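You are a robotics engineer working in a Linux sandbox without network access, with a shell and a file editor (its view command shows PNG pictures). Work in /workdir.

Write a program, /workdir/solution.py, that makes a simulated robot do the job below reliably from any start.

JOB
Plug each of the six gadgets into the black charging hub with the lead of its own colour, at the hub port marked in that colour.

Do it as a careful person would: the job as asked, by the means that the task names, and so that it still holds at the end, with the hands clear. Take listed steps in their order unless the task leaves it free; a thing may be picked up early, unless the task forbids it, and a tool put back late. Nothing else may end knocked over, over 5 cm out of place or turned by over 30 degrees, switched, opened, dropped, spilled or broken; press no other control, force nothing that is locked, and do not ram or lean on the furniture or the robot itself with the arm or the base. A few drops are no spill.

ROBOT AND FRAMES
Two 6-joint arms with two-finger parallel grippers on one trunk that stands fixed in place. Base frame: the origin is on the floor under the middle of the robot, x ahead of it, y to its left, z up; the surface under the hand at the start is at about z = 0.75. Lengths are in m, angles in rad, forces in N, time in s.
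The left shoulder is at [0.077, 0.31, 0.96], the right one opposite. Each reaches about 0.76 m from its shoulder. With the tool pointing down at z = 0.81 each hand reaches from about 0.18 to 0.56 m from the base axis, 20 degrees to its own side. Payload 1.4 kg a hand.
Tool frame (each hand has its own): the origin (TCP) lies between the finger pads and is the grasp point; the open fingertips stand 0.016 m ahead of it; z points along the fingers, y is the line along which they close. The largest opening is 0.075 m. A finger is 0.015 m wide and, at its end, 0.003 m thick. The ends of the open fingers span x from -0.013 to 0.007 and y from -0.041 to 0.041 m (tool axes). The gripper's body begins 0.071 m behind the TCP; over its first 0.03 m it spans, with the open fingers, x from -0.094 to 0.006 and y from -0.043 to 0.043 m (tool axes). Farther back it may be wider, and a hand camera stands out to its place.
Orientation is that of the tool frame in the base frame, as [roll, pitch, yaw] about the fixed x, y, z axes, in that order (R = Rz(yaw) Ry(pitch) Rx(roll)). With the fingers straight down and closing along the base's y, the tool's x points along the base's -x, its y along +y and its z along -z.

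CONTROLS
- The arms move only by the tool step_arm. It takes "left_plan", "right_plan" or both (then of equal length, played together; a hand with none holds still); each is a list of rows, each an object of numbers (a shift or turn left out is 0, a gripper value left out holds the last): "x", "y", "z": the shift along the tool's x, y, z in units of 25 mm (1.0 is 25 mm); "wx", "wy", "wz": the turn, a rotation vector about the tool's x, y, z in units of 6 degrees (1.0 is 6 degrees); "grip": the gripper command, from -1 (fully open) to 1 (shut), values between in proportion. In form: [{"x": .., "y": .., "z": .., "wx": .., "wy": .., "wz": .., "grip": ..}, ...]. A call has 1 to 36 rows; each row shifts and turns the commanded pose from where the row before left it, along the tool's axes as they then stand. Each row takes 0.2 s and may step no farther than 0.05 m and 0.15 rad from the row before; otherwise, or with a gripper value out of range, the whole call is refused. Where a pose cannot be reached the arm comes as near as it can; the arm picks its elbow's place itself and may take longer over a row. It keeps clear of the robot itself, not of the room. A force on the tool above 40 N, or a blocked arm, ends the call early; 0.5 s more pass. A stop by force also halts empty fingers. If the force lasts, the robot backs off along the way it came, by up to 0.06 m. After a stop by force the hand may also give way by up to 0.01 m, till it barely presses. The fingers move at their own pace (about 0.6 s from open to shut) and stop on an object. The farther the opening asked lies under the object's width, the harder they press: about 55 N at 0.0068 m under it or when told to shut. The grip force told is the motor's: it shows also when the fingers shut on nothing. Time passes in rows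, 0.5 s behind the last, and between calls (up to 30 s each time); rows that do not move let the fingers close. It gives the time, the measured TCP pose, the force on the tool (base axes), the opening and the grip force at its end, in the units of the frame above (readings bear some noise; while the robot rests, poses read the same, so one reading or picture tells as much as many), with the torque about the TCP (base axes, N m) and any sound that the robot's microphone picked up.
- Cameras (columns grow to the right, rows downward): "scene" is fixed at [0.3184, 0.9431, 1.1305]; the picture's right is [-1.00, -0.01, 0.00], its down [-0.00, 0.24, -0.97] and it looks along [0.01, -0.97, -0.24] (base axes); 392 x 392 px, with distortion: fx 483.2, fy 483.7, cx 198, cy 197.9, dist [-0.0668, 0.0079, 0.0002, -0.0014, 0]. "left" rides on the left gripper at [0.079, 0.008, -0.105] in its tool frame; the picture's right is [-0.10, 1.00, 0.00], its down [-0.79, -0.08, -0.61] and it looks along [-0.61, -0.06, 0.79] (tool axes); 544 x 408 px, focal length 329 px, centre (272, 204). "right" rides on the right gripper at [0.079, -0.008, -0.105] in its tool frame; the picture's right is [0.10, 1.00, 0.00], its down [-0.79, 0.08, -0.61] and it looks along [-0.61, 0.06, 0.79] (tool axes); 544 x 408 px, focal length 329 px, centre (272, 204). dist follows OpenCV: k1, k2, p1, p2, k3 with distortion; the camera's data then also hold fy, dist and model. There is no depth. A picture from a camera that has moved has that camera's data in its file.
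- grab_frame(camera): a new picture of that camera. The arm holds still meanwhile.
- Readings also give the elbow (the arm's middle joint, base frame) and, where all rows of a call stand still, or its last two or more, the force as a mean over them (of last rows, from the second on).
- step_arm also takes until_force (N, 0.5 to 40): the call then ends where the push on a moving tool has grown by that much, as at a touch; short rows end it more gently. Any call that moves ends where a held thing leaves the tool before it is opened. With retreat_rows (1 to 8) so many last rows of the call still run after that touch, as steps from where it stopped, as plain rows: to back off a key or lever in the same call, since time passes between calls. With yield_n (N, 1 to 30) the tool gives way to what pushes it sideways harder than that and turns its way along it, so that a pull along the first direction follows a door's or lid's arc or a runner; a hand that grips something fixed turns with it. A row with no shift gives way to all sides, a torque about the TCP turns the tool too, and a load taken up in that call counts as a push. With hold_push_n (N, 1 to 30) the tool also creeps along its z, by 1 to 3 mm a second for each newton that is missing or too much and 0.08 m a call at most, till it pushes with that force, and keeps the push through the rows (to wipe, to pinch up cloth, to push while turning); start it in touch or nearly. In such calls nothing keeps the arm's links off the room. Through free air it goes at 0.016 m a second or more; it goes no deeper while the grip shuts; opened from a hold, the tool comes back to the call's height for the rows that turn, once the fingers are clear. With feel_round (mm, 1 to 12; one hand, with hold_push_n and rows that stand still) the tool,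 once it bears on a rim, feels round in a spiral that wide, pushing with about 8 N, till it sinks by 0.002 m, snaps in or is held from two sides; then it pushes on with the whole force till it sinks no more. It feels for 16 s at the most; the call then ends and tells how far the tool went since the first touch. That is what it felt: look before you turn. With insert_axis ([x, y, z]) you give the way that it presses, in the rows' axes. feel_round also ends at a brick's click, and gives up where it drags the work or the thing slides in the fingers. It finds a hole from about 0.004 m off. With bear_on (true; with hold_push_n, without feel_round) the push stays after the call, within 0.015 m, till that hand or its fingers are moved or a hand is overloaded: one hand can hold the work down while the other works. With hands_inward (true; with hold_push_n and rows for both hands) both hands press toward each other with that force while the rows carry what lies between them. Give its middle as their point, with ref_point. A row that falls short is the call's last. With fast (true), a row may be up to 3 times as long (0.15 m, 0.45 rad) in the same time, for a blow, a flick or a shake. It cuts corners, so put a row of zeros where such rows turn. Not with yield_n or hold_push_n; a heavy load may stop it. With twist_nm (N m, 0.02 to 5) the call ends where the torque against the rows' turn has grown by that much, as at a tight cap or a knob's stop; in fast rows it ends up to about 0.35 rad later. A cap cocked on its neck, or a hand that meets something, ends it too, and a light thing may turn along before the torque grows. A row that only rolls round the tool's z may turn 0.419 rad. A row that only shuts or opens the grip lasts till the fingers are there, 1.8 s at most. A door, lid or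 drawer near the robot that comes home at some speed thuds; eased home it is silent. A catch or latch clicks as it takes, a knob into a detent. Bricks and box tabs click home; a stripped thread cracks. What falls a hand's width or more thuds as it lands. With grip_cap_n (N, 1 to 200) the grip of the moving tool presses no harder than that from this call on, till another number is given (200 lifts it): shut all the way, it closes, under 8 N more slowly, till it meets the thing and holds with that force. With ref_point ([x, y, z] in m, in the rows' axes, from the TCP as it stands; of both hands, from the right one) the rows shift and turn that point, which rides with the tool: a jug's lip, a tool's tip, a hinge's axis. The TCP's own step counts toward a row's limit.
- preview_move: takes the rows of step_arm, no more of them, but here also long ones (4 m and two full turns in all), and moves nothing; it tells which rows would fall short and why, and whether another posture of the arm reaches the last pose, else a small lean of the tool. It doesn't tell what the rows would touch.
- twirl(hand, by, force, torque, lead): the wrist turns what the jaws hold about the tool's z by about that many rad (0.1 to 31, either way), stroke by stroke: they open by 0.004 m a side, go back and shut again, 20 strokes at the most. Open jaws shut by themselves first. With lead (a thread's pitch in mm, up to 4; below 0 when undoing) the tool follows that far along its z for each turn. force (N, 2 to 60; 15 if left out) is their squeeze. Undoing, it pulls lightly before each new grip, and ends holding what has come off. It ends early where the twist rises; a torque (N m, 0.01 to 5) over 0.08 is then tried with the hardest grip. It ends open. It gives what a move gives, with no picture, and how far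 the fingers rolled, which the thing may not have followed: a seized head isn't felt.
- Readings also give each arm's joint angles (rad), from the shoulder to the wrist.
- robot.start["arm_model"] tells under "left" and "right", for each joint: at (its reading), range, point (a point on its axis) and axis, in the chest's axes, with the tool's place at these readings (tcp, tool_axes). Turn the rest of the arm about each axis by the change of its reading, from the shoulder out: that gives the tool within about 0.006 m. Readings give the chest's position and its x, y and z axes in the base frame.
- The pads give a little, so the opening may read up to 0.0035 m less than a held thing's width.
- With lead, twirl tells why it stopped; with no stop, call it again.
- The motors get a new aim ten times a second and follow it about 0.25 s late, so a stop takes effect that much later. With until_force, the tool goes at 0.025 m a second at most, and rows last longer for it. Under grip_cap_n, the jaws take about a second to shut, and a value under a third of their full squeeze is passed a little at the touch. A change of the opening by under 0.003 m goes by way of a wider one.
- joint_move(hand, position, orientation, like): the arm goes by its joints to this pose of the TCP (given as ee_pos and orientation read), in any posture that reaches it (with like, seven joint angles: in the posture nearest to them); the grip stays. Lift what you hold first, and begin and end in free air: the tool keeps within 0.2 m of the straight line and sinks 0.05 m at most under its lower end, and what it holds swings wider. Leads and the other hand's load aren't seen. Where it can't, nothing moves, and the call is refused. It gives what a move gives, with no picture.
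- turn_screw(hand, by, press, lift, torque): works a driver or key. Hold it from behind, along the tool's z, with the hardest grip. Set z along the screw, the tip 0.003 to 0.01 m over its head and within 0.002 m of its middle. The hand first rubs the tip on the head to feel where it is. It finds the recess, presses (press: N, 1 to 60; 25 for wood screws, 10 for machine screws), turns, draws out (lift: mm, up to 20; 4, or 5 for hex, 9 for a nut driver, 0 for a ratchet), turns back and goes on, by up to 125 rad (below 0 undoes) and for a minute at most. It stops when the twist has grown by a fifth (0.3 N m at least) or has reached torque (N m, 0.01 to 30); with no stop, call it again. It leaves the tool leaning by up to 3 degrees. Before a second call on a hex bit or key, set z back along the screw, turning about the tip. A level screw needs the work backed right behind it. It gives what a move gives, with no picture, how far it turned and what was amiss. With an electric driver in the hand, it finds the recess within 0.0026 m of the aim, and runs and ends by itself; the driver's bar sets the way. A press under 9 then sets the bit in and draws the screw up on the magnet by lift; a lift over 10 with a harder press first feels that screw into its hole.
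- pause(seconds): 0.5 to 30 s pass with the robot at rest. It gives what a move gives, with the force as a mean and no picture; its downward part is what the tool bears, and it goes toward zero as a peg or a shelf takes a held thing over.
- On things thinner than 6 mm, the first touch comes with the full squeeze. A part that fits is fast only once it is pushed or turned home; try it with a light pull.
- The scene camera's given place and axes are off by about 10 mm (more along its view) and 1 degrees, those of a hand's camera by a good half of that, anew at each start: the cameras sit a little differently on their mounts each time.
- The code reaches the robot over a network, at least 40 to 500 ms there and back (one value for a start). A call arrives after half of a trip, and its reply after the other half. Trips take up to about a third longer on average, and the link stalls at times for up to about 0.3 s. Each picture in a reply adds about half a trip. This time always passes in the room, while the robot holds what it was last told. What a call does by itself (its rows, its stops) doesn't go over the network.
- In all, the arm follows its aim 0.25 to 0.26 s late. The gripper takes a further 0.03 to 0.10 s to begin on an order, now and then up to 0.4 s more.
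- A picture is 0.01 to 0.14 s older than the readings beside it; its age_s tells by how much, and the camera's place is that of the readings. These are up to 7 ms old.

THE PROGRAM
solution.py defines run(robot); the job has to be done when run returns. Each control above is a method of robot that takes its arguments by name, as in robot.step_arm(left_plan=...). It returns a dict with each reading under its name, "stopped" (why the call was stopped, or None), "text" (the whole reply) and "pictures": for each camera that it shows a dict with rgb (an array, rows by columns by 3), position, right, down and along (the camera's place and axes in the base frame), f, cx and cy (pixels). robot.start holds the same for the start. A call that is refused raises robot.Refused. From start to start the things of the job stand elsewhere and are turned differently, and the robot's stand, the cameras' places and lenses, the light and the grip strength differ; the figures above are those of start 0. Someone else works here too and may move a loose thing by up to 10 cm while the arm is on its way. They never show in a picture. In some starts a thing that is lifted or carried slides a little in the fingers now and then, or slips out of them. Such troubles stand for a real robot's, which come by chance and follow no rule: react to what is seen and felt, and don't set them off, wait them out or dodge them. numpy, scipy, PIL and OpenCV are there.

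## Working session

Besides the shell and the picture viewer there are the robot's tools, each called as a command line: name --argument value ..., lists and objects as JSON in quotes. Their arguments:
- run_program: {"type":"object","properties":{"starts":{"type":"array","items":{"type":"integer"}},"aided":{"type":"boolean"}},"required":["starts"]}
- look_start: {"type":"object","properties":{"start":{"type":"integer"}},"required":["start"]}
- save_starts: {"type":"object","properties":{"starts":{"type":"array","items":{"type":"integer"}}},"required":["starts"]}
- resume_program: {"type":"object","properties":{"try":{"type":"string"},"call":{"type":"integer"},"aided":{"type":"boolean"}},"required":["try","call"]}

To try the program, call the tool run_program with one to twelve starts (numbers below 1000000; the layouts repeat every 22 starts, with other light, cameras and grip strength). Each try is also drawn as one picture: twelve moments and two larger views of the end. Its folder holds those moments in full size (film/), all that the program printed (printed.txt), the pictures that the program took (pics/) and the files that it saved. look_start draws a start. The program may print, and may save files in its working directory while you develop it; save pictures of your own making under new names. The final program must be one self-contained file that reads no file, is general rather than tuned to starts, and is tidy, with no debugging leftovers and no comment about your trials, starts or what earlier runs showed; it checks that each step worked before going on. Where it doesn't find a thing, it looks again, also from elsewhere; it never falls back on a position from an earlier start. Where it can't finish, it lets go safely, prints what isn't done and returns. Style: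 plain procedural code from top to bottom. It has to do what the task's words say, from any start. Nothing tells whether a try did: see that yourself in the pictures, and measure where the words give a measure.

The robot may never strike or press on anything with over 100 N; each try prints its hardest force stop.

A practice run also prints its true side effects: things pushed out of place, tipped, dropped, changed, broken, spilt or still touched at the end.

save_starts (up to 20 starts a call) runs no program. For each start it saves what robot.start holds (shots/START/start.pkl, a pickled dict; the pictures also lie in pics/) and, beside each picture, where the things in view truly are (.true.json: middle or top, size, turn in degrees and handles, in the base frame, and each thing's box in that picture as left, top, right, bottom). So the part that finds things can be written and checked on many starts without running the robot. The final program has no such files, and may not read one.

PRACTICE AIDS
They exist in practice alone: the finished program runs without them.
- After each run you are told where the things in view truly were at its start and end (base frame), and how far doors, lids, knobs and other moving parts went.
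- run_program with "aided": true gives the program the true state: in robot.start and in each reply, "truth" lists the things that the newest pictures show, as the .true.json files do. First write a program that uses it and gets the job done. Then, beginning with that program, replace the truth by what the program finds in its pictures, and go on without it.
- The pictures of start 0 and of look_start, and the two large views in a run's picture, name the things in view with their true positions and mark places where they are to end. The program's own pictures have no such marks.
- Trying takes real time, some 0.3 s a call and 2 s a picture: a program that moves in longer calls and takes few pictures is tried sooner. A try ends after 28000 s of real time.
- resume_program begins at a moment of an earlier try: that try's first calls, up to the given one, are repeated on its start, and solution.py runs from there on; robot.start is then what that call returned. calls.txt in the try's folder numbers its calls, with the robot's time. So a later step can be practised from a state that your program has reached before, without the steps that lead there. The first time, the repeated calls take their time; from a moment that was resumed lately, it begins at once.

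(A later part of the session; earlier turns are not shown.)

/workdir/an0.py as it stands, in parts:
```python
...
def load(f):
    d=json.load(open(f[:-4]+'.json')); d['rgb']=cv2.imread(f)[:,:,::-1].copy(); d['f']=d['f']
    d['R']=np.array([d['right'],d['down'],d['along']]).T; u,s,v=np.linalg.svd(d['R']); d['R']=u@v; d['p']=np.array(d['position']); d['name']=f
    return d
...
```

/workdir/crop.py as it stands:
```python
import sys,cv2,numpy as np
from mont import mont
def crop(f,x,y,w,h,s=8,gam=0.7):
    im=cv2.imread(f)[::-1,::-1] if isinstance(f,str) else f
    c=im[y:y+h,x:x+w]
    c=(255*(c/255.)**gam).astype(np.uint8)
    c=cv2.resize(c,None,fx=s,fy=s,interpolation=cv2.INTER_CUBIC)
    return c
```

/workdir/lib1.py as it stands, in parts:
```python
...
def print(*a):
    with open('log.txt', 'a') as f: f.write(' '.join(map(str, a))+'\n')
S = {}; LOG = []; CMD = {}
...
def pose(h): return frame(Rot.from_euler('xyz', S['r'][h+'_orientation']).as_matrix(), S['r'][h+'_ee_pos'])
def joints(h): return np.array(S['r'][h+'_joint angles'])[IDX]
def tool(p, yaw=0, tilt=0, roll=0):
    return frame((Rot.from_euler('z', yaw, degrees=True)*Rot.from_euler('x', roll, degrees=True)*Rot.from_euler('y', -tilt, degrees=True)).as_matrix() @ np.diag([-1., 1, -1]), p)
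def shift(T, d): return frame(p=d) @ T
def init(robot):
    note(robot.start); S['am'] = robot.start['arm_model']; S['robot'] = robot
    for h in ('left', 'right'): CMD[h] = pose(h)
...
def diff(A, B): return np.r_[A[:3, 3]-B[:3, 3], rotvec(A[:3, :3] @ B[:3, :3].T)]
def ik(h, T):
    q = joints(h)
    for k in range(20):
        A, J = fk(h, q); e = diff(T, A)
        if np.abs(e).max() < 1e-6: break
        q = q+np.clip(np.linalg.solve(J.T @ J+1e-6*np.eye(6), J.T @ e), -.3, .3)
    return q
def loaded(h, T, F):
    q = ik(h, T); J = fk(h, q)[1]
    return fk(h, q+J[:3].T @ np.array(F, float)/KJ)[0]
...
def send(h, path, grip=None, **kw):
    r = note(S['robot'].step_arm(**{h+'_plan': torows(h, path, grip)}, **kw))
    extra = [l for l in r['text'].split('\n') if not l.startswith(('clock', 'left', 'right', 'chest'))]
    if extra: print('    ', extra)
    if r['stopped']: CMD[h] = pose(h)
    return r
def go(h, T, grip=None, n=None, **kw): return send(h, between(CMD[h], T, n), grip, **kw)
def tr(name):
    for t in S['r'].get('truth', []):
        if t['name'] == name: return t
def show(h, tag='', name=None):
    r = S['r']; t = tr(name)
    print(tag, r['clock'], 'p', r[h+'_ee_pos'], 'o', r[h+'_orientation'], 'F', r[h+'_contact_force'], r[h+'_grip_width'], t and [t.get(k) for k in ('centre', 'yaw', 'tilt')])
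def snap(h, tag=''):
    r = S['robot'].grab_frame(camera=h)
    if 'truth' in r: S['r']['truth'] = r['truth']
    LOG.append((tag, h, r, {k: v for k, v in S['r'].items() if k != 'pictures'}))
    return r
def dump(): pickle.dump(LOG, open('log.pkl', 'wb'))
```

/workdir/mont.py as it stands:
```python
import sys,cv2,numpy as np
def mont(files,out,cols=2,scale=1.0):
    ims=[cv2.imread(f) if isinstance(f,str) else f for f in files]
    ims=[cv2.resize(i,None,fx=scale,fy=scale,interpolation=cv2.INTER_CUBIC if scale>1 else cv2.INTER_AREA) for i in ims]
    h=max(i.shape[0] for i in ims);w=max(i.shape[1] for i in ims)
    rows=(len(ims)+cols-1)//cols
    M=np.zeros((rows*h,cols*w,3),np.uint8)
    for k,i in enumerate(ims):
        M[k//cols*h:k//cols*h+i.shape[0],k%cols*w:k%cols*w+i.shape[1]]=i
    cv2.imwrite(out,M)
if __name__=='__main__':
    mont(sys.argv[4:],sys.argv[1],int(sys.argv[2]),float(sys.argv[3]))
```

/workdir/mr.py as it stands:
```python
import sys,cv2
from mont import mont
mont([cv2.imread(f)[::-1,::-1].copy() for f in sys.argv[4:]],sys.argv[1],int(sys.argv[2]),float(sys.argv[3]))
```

```bash
cd /workdir; D=$(ls -d runs/* | tail -1); cat $D/log.txt | head -n 55;  python3 mr.py v/a.png 3 1.1 $(ls $D/pics/*.png | tail -9)
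```

```text
up 10.3 p [0.439, -0.2669, 0.8265] o [3.126, 0.513, 3.134] F [-0.2, -0.3, -0.7] 0.0112 [[0.448, -0.269, 0.809], -89.0, 89]
      [('blue usb', [0.452, -0.096, 0.768], -89.0, 90), ('blue small', [0.452, -0.046, 0.768], -89.0, 90), ('red usb', [0.454, -0.316, 0.768], -89.0, 90), ('red small', [0.448, -0.269, 0.809], -89.0, 89)]
1.7078473567962646 11.9 p [0.4405, -0.2263, 0.831] o [3.122, 0.527, 3.135] F [-1.0, -0.4, -0.5] 0.0112 [[0.45, -0.229, 0.814], -89.0, 90]
      [('blue usb', [0.452, -0.096, 0.768], -89.0, 90), ('blue small', [0.452, -0.046, 0.768], -89.0, 90), ('red usb', [0.454, -0.316, 0.768], -89.0, 90), ('red small', [0.45, -0.229, 0.814], -89.0, 90)]
1.7964773178100586 13.5 p [0.441, -0.1832, 0.8302] o [3.12, 0.525, 3.135] F [-1.6, 0.2, 0.3] 0.0112 [[0.452, -0.188, 0.814], -89.0, 90]
      [('blue usb', [0.452, -0.096, 0.768], -89.0, 90), ('blue small', [0.452, -0.046, 0.768], -89.0, 90), ('red usb', [0.455, -0.316, 0.768], -96.0, 90), ('red small', [0.452, -0.188, 0.814], -89.0, 90)]
2.1133432388305664 15.1 p [0.4414, -0.1411, 0.8301] o [3.12, 0.525, 3.135] F [-0.2, -0.3, 0.4] 0.0112 [[0.453, -0.147, 0.814], -89.0, 90]
      [('blue usb', [0.452, -0.096, 0.768], -89.0, 90), ('blue small', [0.452, -0.046, 0.768], -89.0, 90), ('red usb', [0.456, -0.315, 0.768], -106.0, 90), ('red small', [0.453, -0.147, 0.814], -89.0, 90)]
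1.9387037754058838 16.7 p [0.4406, -0.1, 0.8308] o [3.12, 0.525, 3.135] F [-1.4, -0.1, 0.4] 0.0112 [[0.453, -0.107, 0.814], -89.0, 90]
      [('blue usb', [0.452, -0.096, 0.768], -89.0, 90), ('blue small', [0.452, -0.046, 0.768], -89.0, 90), ('red usb', [0.457, -0.313, 0.768], -118.0, 90), ('red small', [0.453, -0.107, 0.814], -89.0, 90)]
2.7074897289276123 18.3 p [0.441, -0.0583, 0.8292] o [3.121, 0.523, 3.135] F [-2.0, -1.9, 0.5] 0.0112 [[0.454, -0.066, 0.813], -89.0, 91]
      [('blue usb', [0.452, -0.096, 0.768], -89.0, 90), ('blue small', [0.452, -0.046, 0.768], -89.0, 90), ('red usb', [0.456, -0.31, 0.768], -129.0, 90), ('red small', [0.454, -0.066, 0.813], -89.0, 91)]
2.3203542232513428 19.9 p [0.4408, -0.0155, 0.8305] o [3.121, 0.523, 3.135] F [-2.4, -1.9, 0.1] 0.0112 [[0.455, -0.024, 0.814], -89.0, 91]
      [('blue usb', [0.452, -0.096, 0.768], -89.0, 90), ('blue small', [0.452, -0.046, 0.768], -89.0, 90), ('red usb', [0.454, -0.304, 0.768], -140.0, 90), ('red small', [0.455, -0.024, 0.814], -89.0, 91)]
2.7696237564086914 21.5 p [0.4424, 0.0245, 0.8306] o [3.121, 0.523, 3.135] F [-0.4, -2.1, -0.2] 0.0112 [[0.457, 0.015, 0.814], -89.0, 91]
      [('blue usb', [0.452, -0.096, 0.768], -89.0, 90), ('blue small', [0.452, -0.046, 0.768], -89.0, 90), ('red usb', [0.45, -0.294, 0.768], -149.0, 90), ('red small', [0.457, 0.015, 0.814], -89.0, 91)]
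0.743260383605957 22.8 p [0.4425, 0.0245, 0.8308] o [3.119, 0.524, 3.135] F [-0.7, -0.8, 0.1] 0.0112 [[0.457, 0.015, 0.814], -89.0, 91]
      [('blue usb', [0.452, -0.096, 0.768], -89.0, 90), ('blue small', [0.452, -0.046, 0.768], -89.0, 90), ('red usb', [0.45, -0.294, 0.768], -149.0, 90), ('red small', [0.457, 0.015, 0.814], -89.0, 91)]
down 26.3 p [0.432, -0.0531, 0.7906] o [3.126, 0.533, 3.129] F [-1.5, -1.9, 4.9] 0.0112 [[0.445, -0.06, 0.775], -89.0, 91]
open 27.4 p [0.4339, -0.0574, 0.7914] o [-3.14, 0.536, 3.14] F [-1.1, -0.8, 7.3] 0.0301 [[0.449, -0.061, 0.768], -75.0, 90]
off 28.7 p [0.4312, -0.0561, 0.8254] o [-3.141, 0.527, 3.142] F [0.3, -0.3, -0.9] 0.0301 [[0.449, -0.061, 0.768], -75.0, 90]
      [('blue usb', [0.452, -0.096, 0.768], -89.0, 90), ('blue small', [0.454, -0.042, 0.768], -89.0, 90), ('red usb', [0.449, -0.29, 0.768], -145.0, 90), ('red small', [0.449, -0.061, 0.768], -75.0, 90)]
      [('blue usb', [0.452, -0.096, 0.768], -89.0, 90), ('blue small', [0.454, -0.042, 0.768], -89.0, 90), ('red usb', [0.449, -0.29, 0.768], -145.0, 90), ('red small', [0.449, -0.061, 0.768], -75.0, 90)]
```

View /workdir/v/a.png

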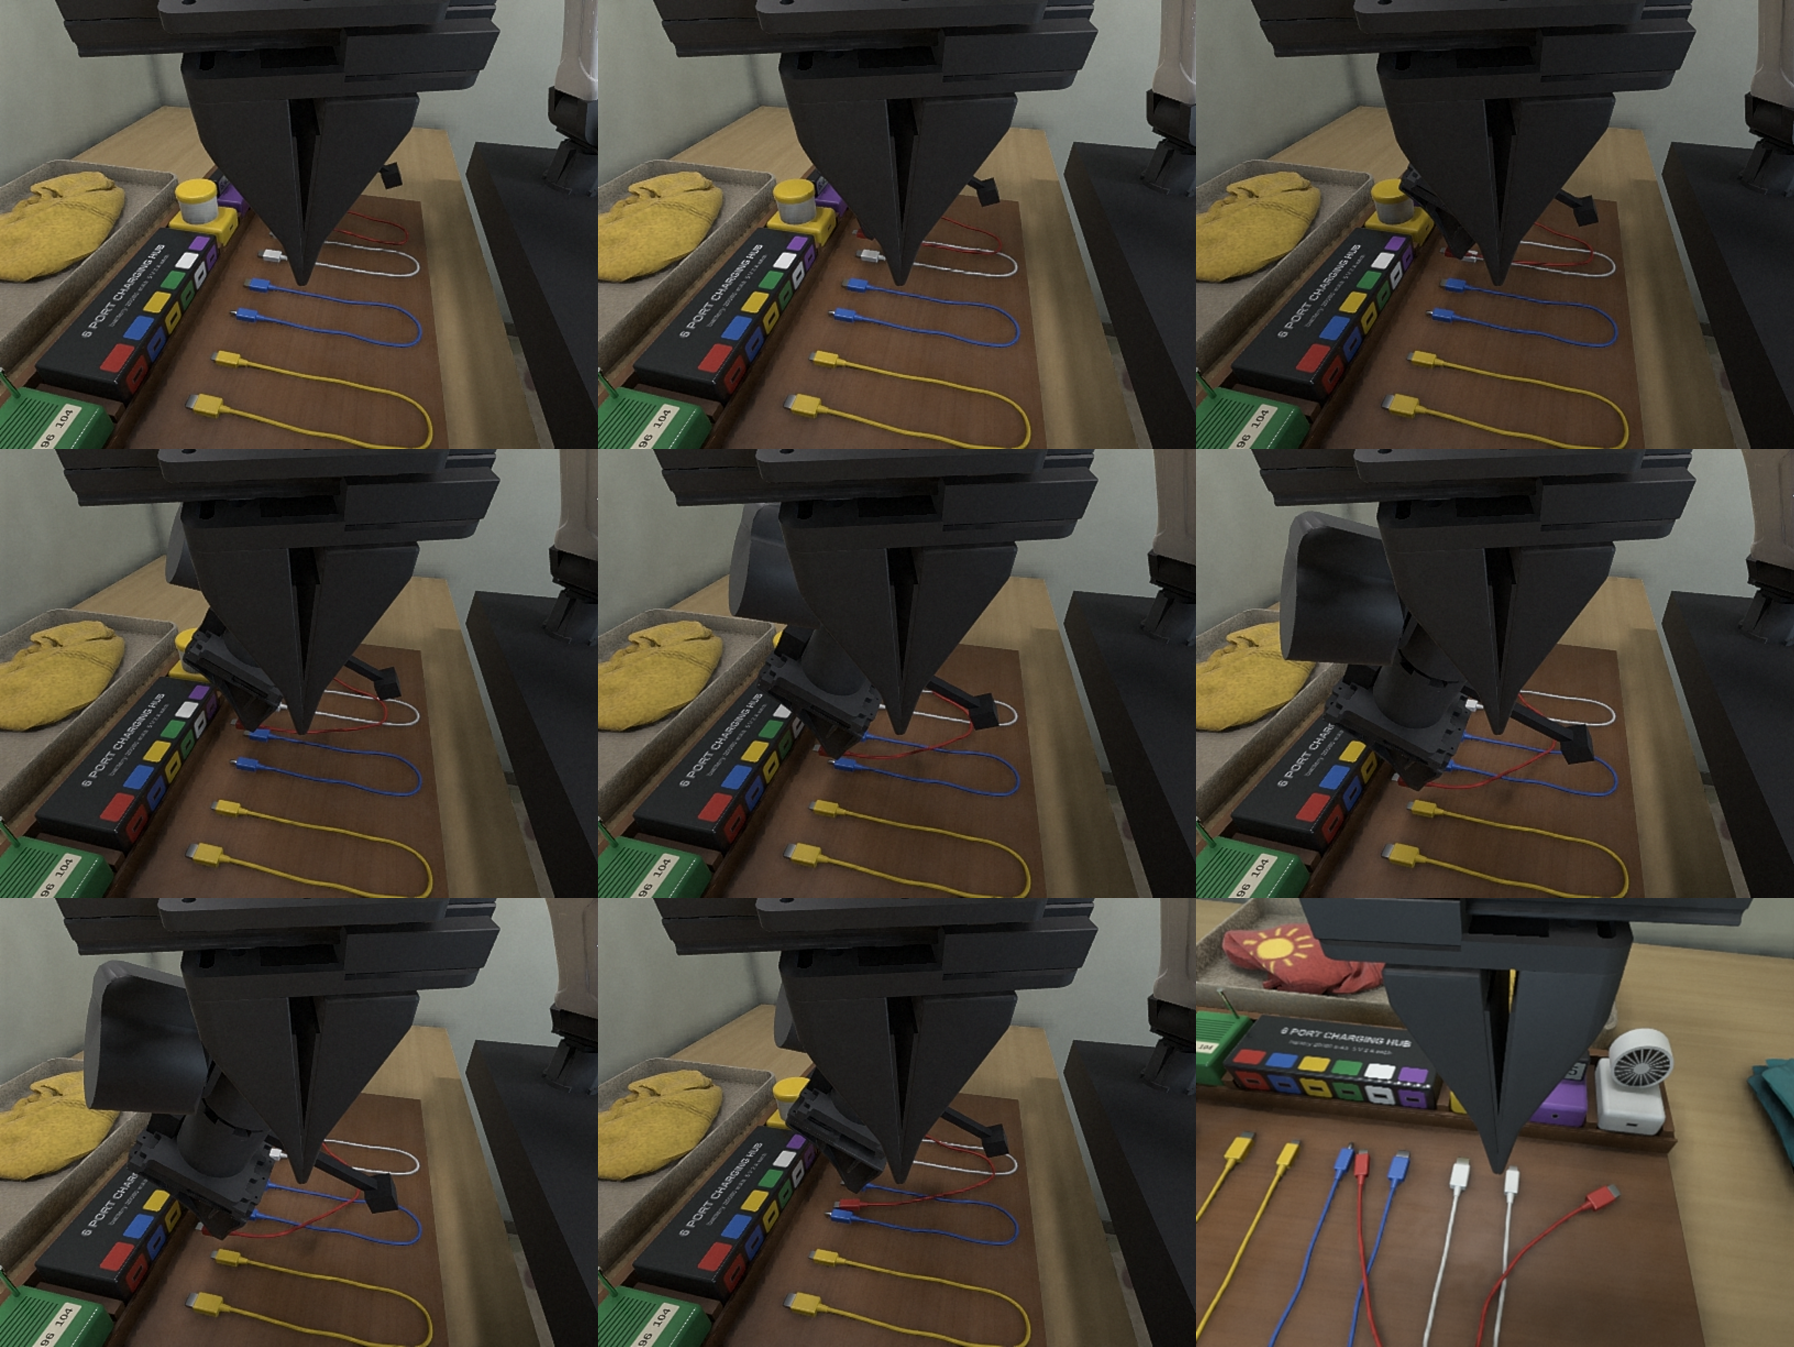

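```bash
cd /workdir; python3 -c "
import pickle
L=pickle.load(open('runs/010_start0/log.pkl','rb'))
print(L[8][3]['text']); print(L[8][3].keys())
from crop import *
im=L[-1][2]['pictures']['right']['rgb'][::-1,::-1,::-1].copy()
im2=L[-2][2]['pictures']['left']['rgb'][::-1,::-1,::-1].copy()
mont([crop(im,100,200,320,208,3),crop(im2,200,190,220,160,4)],'v/a.png',2)
"
```

```text
clock: 22.8
left_ee_pos: [0.3583, 0.1218, 1.0191]
left_orientation: [-3.14, 0.26, 1.835]
left_contact_force: [-1.1, 0.1, -0.3]
left_moment: [0.0, -0.01, -0.03]
left_grip_width: 0.0
left_gripper_force: 42.2
left_joint angles: [0.538, 0.253, 0.0, 1.367, 1.335, 1.389, -0.752]
left_elbow: [0.134, 0.2559, 1.2162]
right_ee_pos: [0.4425, 0.0245, 0.8308]
right_orientation: [3.119, 0.524, 3.135]
right_contact_force: [-0.7, -0.8, 0.1]
right_moment: [0.04, -0.02, 0.02]
right_grip_width: 0.0112
right_gripper_force: 54.6
right_joint angles: [0.761, 0.75, 0.0, 1.417, 0.564, 1.909, 0.691]
right_elbow: [0.205, -0.162, 1.153]
right hand out of reach, approached as far as the arm can: row 1 (row 1: the arm would meet the other arm; short by 0.014 m and 0.0 rad)
right joints allow a turn about the tool's z of: [1.222, 0.0]
chest position: [0.0002, -0.0, 0.9602]
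chest axes: [[1.0, 0.0, 0.0], [0.0, 1.0, 0.0], [0.0, 0.0, 1.0]]
dict_keys(['stopped', 'text', 'clock', 'left_ee_pos', 'left_orientation', 'left_contact_force', 'left_moment', 'left_grip_width', 'left_gripper_force', 'left_joint angles', 'left_elbow', 'right_ee_pos', 'right_orientation', 'right_contact_force', 'right_moment', 'right_grip_width', 'right_gripper_force', 'right_joint angles', 'right_elbow', 'right hand out of reach, approached as far as the arm can', "right joints allow a turn about the tool's z of", 'chest position', 'chest axes', 'truth'])
```

View /workdir/v/a.png

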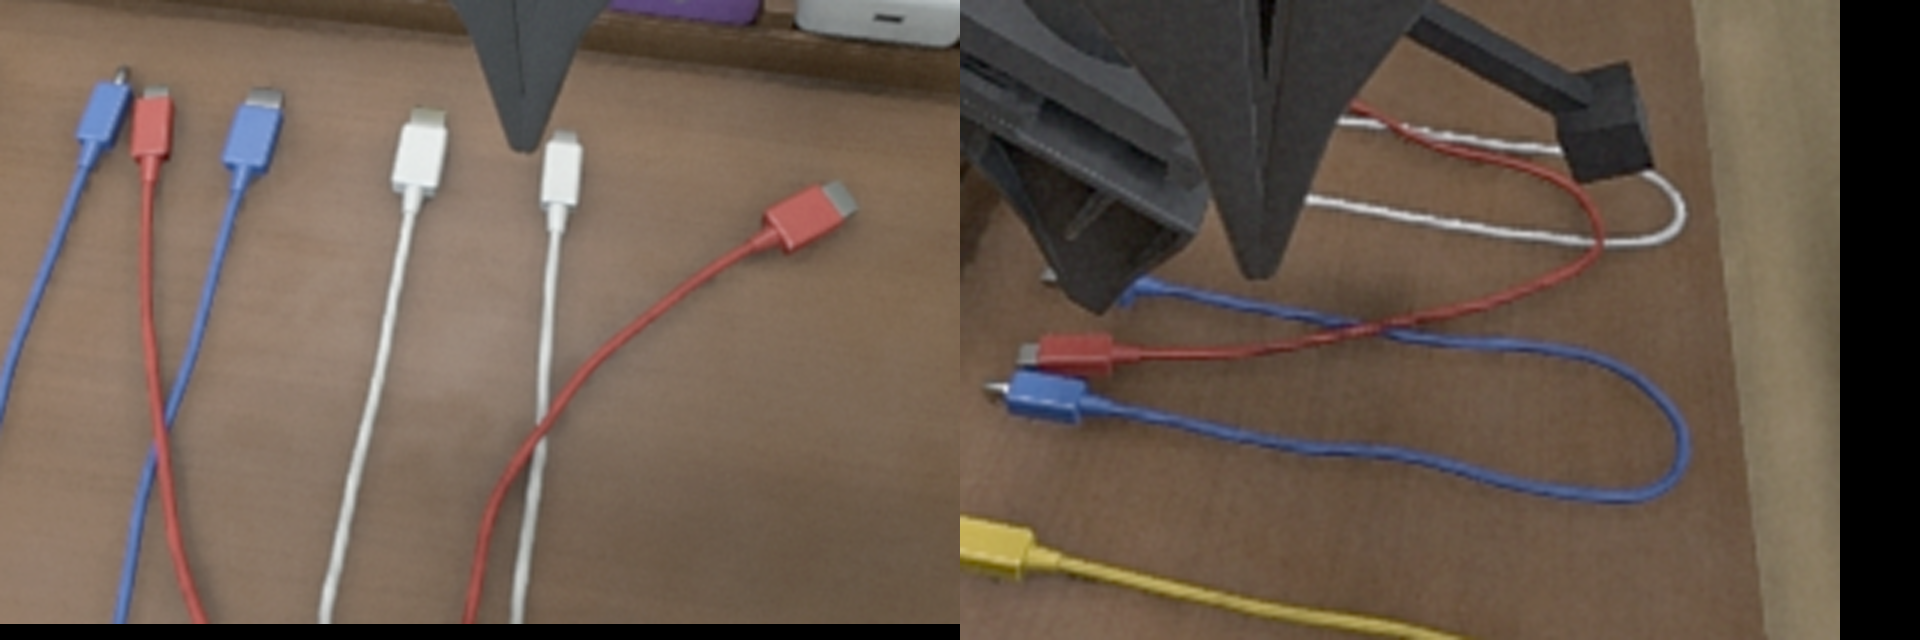

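```bash
cd /workdir; python3 - <<'E'
s=open('lib1.py').read()
s=s.replace("if r['stopped']: CMD","if r['stopped'] or 'out of reach' in r['text']: CMD").replace("if not l.startswith(('clock', 'left', 'right', 'chest'))","if 'reach' in l or not l.startswith(('clock', 'left', 'right', 'chest'))")
s+='''
def servo(h,N,goal,n=5):
    for k in range(n):
        e=np.array(goal)-tr(N)['centre']
        if np.abs(e[1:]).max()<0.0007 and abs(e[0])<0.002: break
        go(h,shift(CMD[h],e),n=max(2,int(np.linalg.norm(e)/0.015)))
def allp(c='rwb'):
    print('     ',[(t['name'][:-5],t['centre'],t['yaw'],t.get('tilt')) for t in S['r']['truth'] if 'plug' in t['name'] and t['name'][0] in c])
'''
open('lib1.py','w').write(s)
E
cat lib1.py > solution.py; cat >> solution.py <<'E'
def grab(h,p,roll):
    go(h,tool([*p,0.83],0.7,30,roll),grip=0.035)
    go(h,shift(CMD[h],[0,0,-0.051]),n=6)
    go(h,CMD[h],grip=0)
    go(h,shift(CMD[h],[0.0,0,0.045]),n=4)
def ins(h,N,g):
    servo(h,N,g); show(h,'---',N)
    A=pose(h); B=shift(A,[0.011,0,0])
    for F in (0,3,6,9,11,13,15,17):
        r=go(h,loaded(h,B,[F,0,0]),n=2); show(h,f'push {F} {diff(CMD[h],pose(h))} {ik(h,CMD[h])-joints(h)}',N)
        if 'snap' in r['text'] or r['stopped']: break
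    go(h,shift(pose(h),[-0.005,0,0]),n=3); show(h,'relax',N); snap(h)
    go(h,CMD[h],grip=0.025); show(h,'open',N)
    go(h,shift(CMD[h],[-0.01,0,0.03]),n=3); show(h,'off',N); snap(h)
def run(robot):
    init(robot); h='right'
    grab(h,[0.438,-0.041],2.8)
    ins(h,'blue small plug',[0.492,-0.241,0.802])
    grab(h,[0.435,0.020],3.2)
    ins(h,'yellow small plug',[0.491,-0.166,0.802])
    go('left',tool([0.30,0.2,1.02],-75,15),grip=0.075)
    allp('rbyw')
    grab(h,[0.440,-0.202],2.)
    for k in range(3):
        go(h,shift(CMD[h],[0,0.07,0.02]),n=4); snap('left'); allp('rbyw')
    dump()
E
```

```text
(no output)
```

run_program --starts '[0]' --aided true

```text
start 0: the program ran to its end; ended at 64 s after 49 calls; force stops 0; side effects: cb white lead b is still touched; picture: runs/011_start0/film.png
truly, at the start (base frame, m): blue lead middle [0.338, -0.072, 0.766]; blue usb plug middle [0.452, -0.096, 0.768], turned -89.0 degrees; blue small plug middle [0.452, -0.046, 0.768], turned -89.0 degrees; red lead middle [0.34, -0.293, 0.766]; red usb plug middle [0.454, -0.316, 0.768], turned -89.0 degrees; red small plug middle [0.453, -0.266, 0.768], turned -89.0 degrees; green lead middle [0.335, 0.257, 0.766]; green usb plug middle [0.449, 0.234, 0.768], turned -89.0 degrees; green small plug middle [0.449, 0.284, 0.768], turned -89.0 degrees; yellow lead middle [0.337, 0.037, 0.766]; yellow usb plug middle [0.451, 0.064, 0.768], turned -89.0 degrees; yellow small plug middle [0.45, 0.014, 0.768], turned -89.0 degrees; purple lead middle [0.335, 0.147, 0.766]; purple usb plug middle [0.45, 0.174, 0.768], turned -89.0 degrees; purple small plug middle [0.45, 0.124, 0.768], turned -89.0 degrees; white lead middle [0.339, -0.183,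 0.766]
truly, at the end (base frame, m): blue lead middle [0.399, -0.166, 0.801]; blue usb plug middle [0.482, -0.11, 0.772], turned -54.0 degrees; blue small plug middle [0.503, -0.24, 0.801], turned -89.0 degrees; red lead middle [0.34, -0.293, 0.766]; red usb plug middle [0.454, -0.316, 0.768], turned -89.0 degrees; red small plug middle [0.453, -0.266, 0.768], turned -89.0 degrees; green lead middle [0.335, 0.257, 0.766]; green usb plug middle [0.449, 0.234, 0.768], turned -89.0 degrees; green small plug middle [0.449, 0.284, 0.768], turned -89.0 degrees; yellow lead middle [0.384, -0.079, 0.774]; yellow usb plug middle [0.455, 0.058, 0.768], turned -45.0 degrees; yellow small plug middle [0.501, -0.166, 0.801], turned -89.0 degrees; purple lead middle [0.335, 0.147, 0.766]; purple usb plug middle [0.45, 0.174, 0.768], turned -89.0 degrees; purple small plug middle [0.45, 0.124, 0.768], turned -89.0 degrees; white lead middle [0.372, -0.099, 0.812]
```

```bash
cd /workdir; D=$(ls -d runs/* | tail -1); cat $D/log.txt | head -n 55;  python3 mr.py v/a.png 3 1.1 $(ls $D/pics/*.png | tail -7)
```

```text
--- 13.8 p [0.486, -0.2407, 0.8188] o [3.089, 0.524, 3.124] F [0.2, -0.2, -0.4] 0.0112 [[0.493, -0.241, 0.802], -89.0, 88]
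push 0 [ 0.0064 -0.0003  0.      0.0031 -0.0221 -0.    ] [-0.0027  0.0087 -0.0056 -0.0234 -0.0025 -0.001 ] 14.9 p [0.4906, -0.2404, 0.8188] o [3.093, 0.502, 3.126] F [-3.0, -0.4, 2.0] 0.0112 [[0.497, -0.241, 0.802], -89.0, 87]
push 3 [ 0.0252  0.001   0.0121  0.0071 -0.0984 -0.0068] [-0.0029  0.0025 -0.0194 -0.0818  0.0063  0.0009] 16.1 p [0.4931, -0.2411, 0.8195] o [3.091, 0.513, 3.126] F [-3.5, 0.4, 2.3] 0.0112 [[0.499, -0.241, 0.802], -89.0, 88]
push 6 [ 0.0439  0.0014  0.0262  0.0128 -0.1808 -0.013 ] [-0.0051 -0.0028 -0.0292 -0.1481  0.0131  0.0008] 17.2 p [0.4948, -0.2411, 0.8199] o [3.091, 0.518, 3.126] F [-6.9, -0.6, 1.3] 0.0112 [[0.499, -0.241, 0.802], -89.0, 88]
push 9 [ 0.0624  0.0016  0.0422  0.0182 -0.2642 -0.0156] [-0.0073 -0.01   -0.041  -0.2115  0.0178 -0.0013] 18.3 p [0.4958, -0.2411, 0.8201] o [3.091, 0.522, 3.122] F [-10.2, -1.2, -0.1] 0.0112 [[0.5, -0.241, 0.802], -89.0, 88]
push 11 [ 0.072   0.0015  0.0536  0.0244 -0.3175 -0.023 ] [-0.0088 -0.0185 -0.0432 -0.2551  0.0224  0.0006] 19.4 p [0.4985, -0.241, 0.8204] o [3.093, 0.527, 3.126] F [-10.8, -1.4, 0.4] 0.0112 [[0.502, -0.241, 0.802], -89.0, 88]
     ['heard: snap', 'stops so far: 1', 'stopped in row 2 (right hand): the arm was blocked; the commanded pose is now the measured one']
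push 13 [0. 0. 0. 0. 0. 0.] [-0.0008  0.0002 -0.0021  0.0035 -0.0004 -0.0014] 21.0 p [0.4965, -0.2406, 0.819] o [3.089, 0.514, 3.123] F [0.8, 0.1, -1.0] 0.0112 [[0.503, -0.241, 0.802], -89.0, 88]
     ['stops so far: 1']
relax 22.3 p [0.4962, -0.2396, 0.8191] o [3.087, 0.533, 3.122] F [1.6, 0.5, -0.3] 0.0112 [[0.503, -0.241, 0.801], -89.0, 89]
     ['stops so far: 1']
open 23.8 p [0.4953, -0.2402, 0.8188] o [3.086, 0.532, 3.119] F [0.8, -0.2, 0.8] 0.0253 [[0.503, -0.241, 0.801], -89.0, 89]
     ['stops so far: 1']
off 25.1 p [0.4873, -0.24, 0.848] o [3.084, 0.543, 3.117] F [1.2, -0.8, -1.1] 0.0253 [[0.503, -0.241, 0.801], -89.0, 89]
     ['stops so far: 1']
     ['stops so far: 1']
     ['stops so far: 1']
     ['stops so far: 1']
     ['stops so far: 1']
     ['stops so far: 1']
     ['stops so far: 1']
     ['stops so far: 1']
     ['stops so far: 1']
--- 39.9 p [0.4874, -0.1637, 0.8171] o [3.079, 0.548, 3.115] F [-0.3, 0.5, -0.5] 0.0112 [[0.49, -0.167, 0.8], -89.0, 89]
     ['stops so far: 1']
push 0 [ 0.0036 -0.0001 -0.0012  0.0043 -0.0001 -0.0014] [-0.0051  0.0132 -0.0145  0.0009 -0.0062 -0.0002] 41.0 p [0.4948, -0.1636, 0.8183] o [3.084, 0.548, 3.119] F [-4.3, -0.7, 0.8] 0.0112 [[0.497, -0.165, 0.801], -89.0, 89]
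     ['stops so far: 1']
push 3 [ 0.0228  0.0018  0.0104  0.0202 -0.08   -0.0151] [-0.0082  0.0081 -0.0235 -0.0642  0.0083  0.0017] 42.1 p [0.496, -0.164, 0.8194] o [3.086, 0.551, 3.121] F [-6.1, 0.0, 1.2] 0.0112 [[0.497, -0.165, 0.801], -89.0, 89]
     ['stops so far: 1']
push 6 [ 0.0417  0.0033  0.0246  0.031  -0.1617 -0.0272] [-0.0123  0.001  -0.0356 -0.1292  0.0249  0.0016] 43.2 p [0.4967, -0.1644, 0.8195] o [3.082, 0.552, 3.117] F [-7.6, 0.2, -0.4] 0.0112 [[0.498, -0.165, 0.802], -89.0, 89]
     ['stops so far: 1']
push 9 [ 0.0583  0.0042  0.0403  0.0446 -0.2374 -0.0395] [-0.0154 -0.0061 -0.0487 -0.1862  0.0375  0.0016] 44.4 p [0.4988, -0.1647, 0.8196] o [3.081, 0.559, 3.114] F [-8.9, -1.2, 0.4] 0.0112 [[0.499, -0.166, 0.801], -89.0, 89]
     ['heard: snap', 'stops so far: 1']
push 11 [ 0.0666  0.0045  0.0509  0.0552 -0.2774 -0.0495] [-0.0169 -0.0105 -0.0574 -0.2136  0.0442  0.0025] 45.5 p [0.5024, -0.1649, 0.8204] o [3.081, 0.574, 3.114] F [-9.3, -0.9, -2.2] 0.0112 [[0.502, -0.166, 0.801], -89.0, 89]
     ['stops so far: 1']
relax 46.8 p [0.4984, -0.1645, 0.8188] o [3.075, 0.573, 3.112] F [2.6, 0.4, 0.7] 0.0112 [[0.501, -0.166, 0.801], -89.0, 90]
     ['stops so far: 1']
open 48.2 p [0.4985, -0.1645, 0.8189] o [3.079, 0.574, 3.114] F [0.8, 1.1, -0.2] 0.0253 [[0.501, -0.166, 0.801], -89.0, 90]
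     ['stops so far: 1']
off 49.5 p [0.4935, -0.1654, 0.8517] o [3.07, 0.6, 3.107] F [0.4, -0.1, -0.2] 0.0253 [[0.501, -0.166, 0.801], -89.0, 90]
     ['stops so far: 1']
      [('blue usb', [0.475, -0.115, 0.772], 61.0, 90), ('blue small', [0.503, -0.241, 0.801], -89.0, 89), ('red usb', [0.455, -0.316, 0.768], -89.0, 90), ('red small', [0.453, -0.266, 0.768], -89.0, 90), ('yellow usb', [0.455, 0.058, 0.768], -47.0, 90), ('yellow small', [0.501, -0.166, 0.801], -89.0, 90)]
     ['stops so far: 1']
     ['stops so far: 1']
     ['stops so far: 1']
     ['stops so far: 1']
     ['stops so far: 1']
      [('blue usb', [0.475, -0.115, 0.772], -18.0, 90), ('blue small', [0.503, -0.241, 0.801], -89.0, 89), ('red usb', [0.454, -0.316, 0.768], -89.0, 90), ('red small', [0.453, -0.266, 0.768], -89.0, 90), ('yellow usb', [0.455, 0.058, 0.768], -47.0, 90), ('yellow small', [0.501, -0.166, 0.801], -89.0, 90)]
     ['stops so far: 1']
      [('blue usb', [0.481, -0.11, 0.772], -55.0, 90), ('blue small', [0.503, -0.241, 0.801], -89.0, 89), ('red usb', [0.454, -0.316, 0.768], -89.0, 90), ('red small', [0.453, -0.266, 0.768], -89.0, 90), ('yellow usb', [0.455, 0.058, 0.768], -46.0, 90), ('yellow small', [0.501, -0.166, 0.801], -89.0, 90)]
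     ['stops so far: 1']
      [('blue usb', [0.482, -0.11, 0.772], -53.0, 90), ('blue small', [0.503, -0.24, 0.801], -89.0, 89), ('red usb', [0.454, -0.316, 0.768], -89.0, 90), ('red small', [0.453, -0.266, 0.768], -89.0, 90), ('yellow usb', [0.455, 0.058, 0.768], -45.0, 90), ('yellow small', [0.501, -0.166, 0.801], -89.0, 90)]
```

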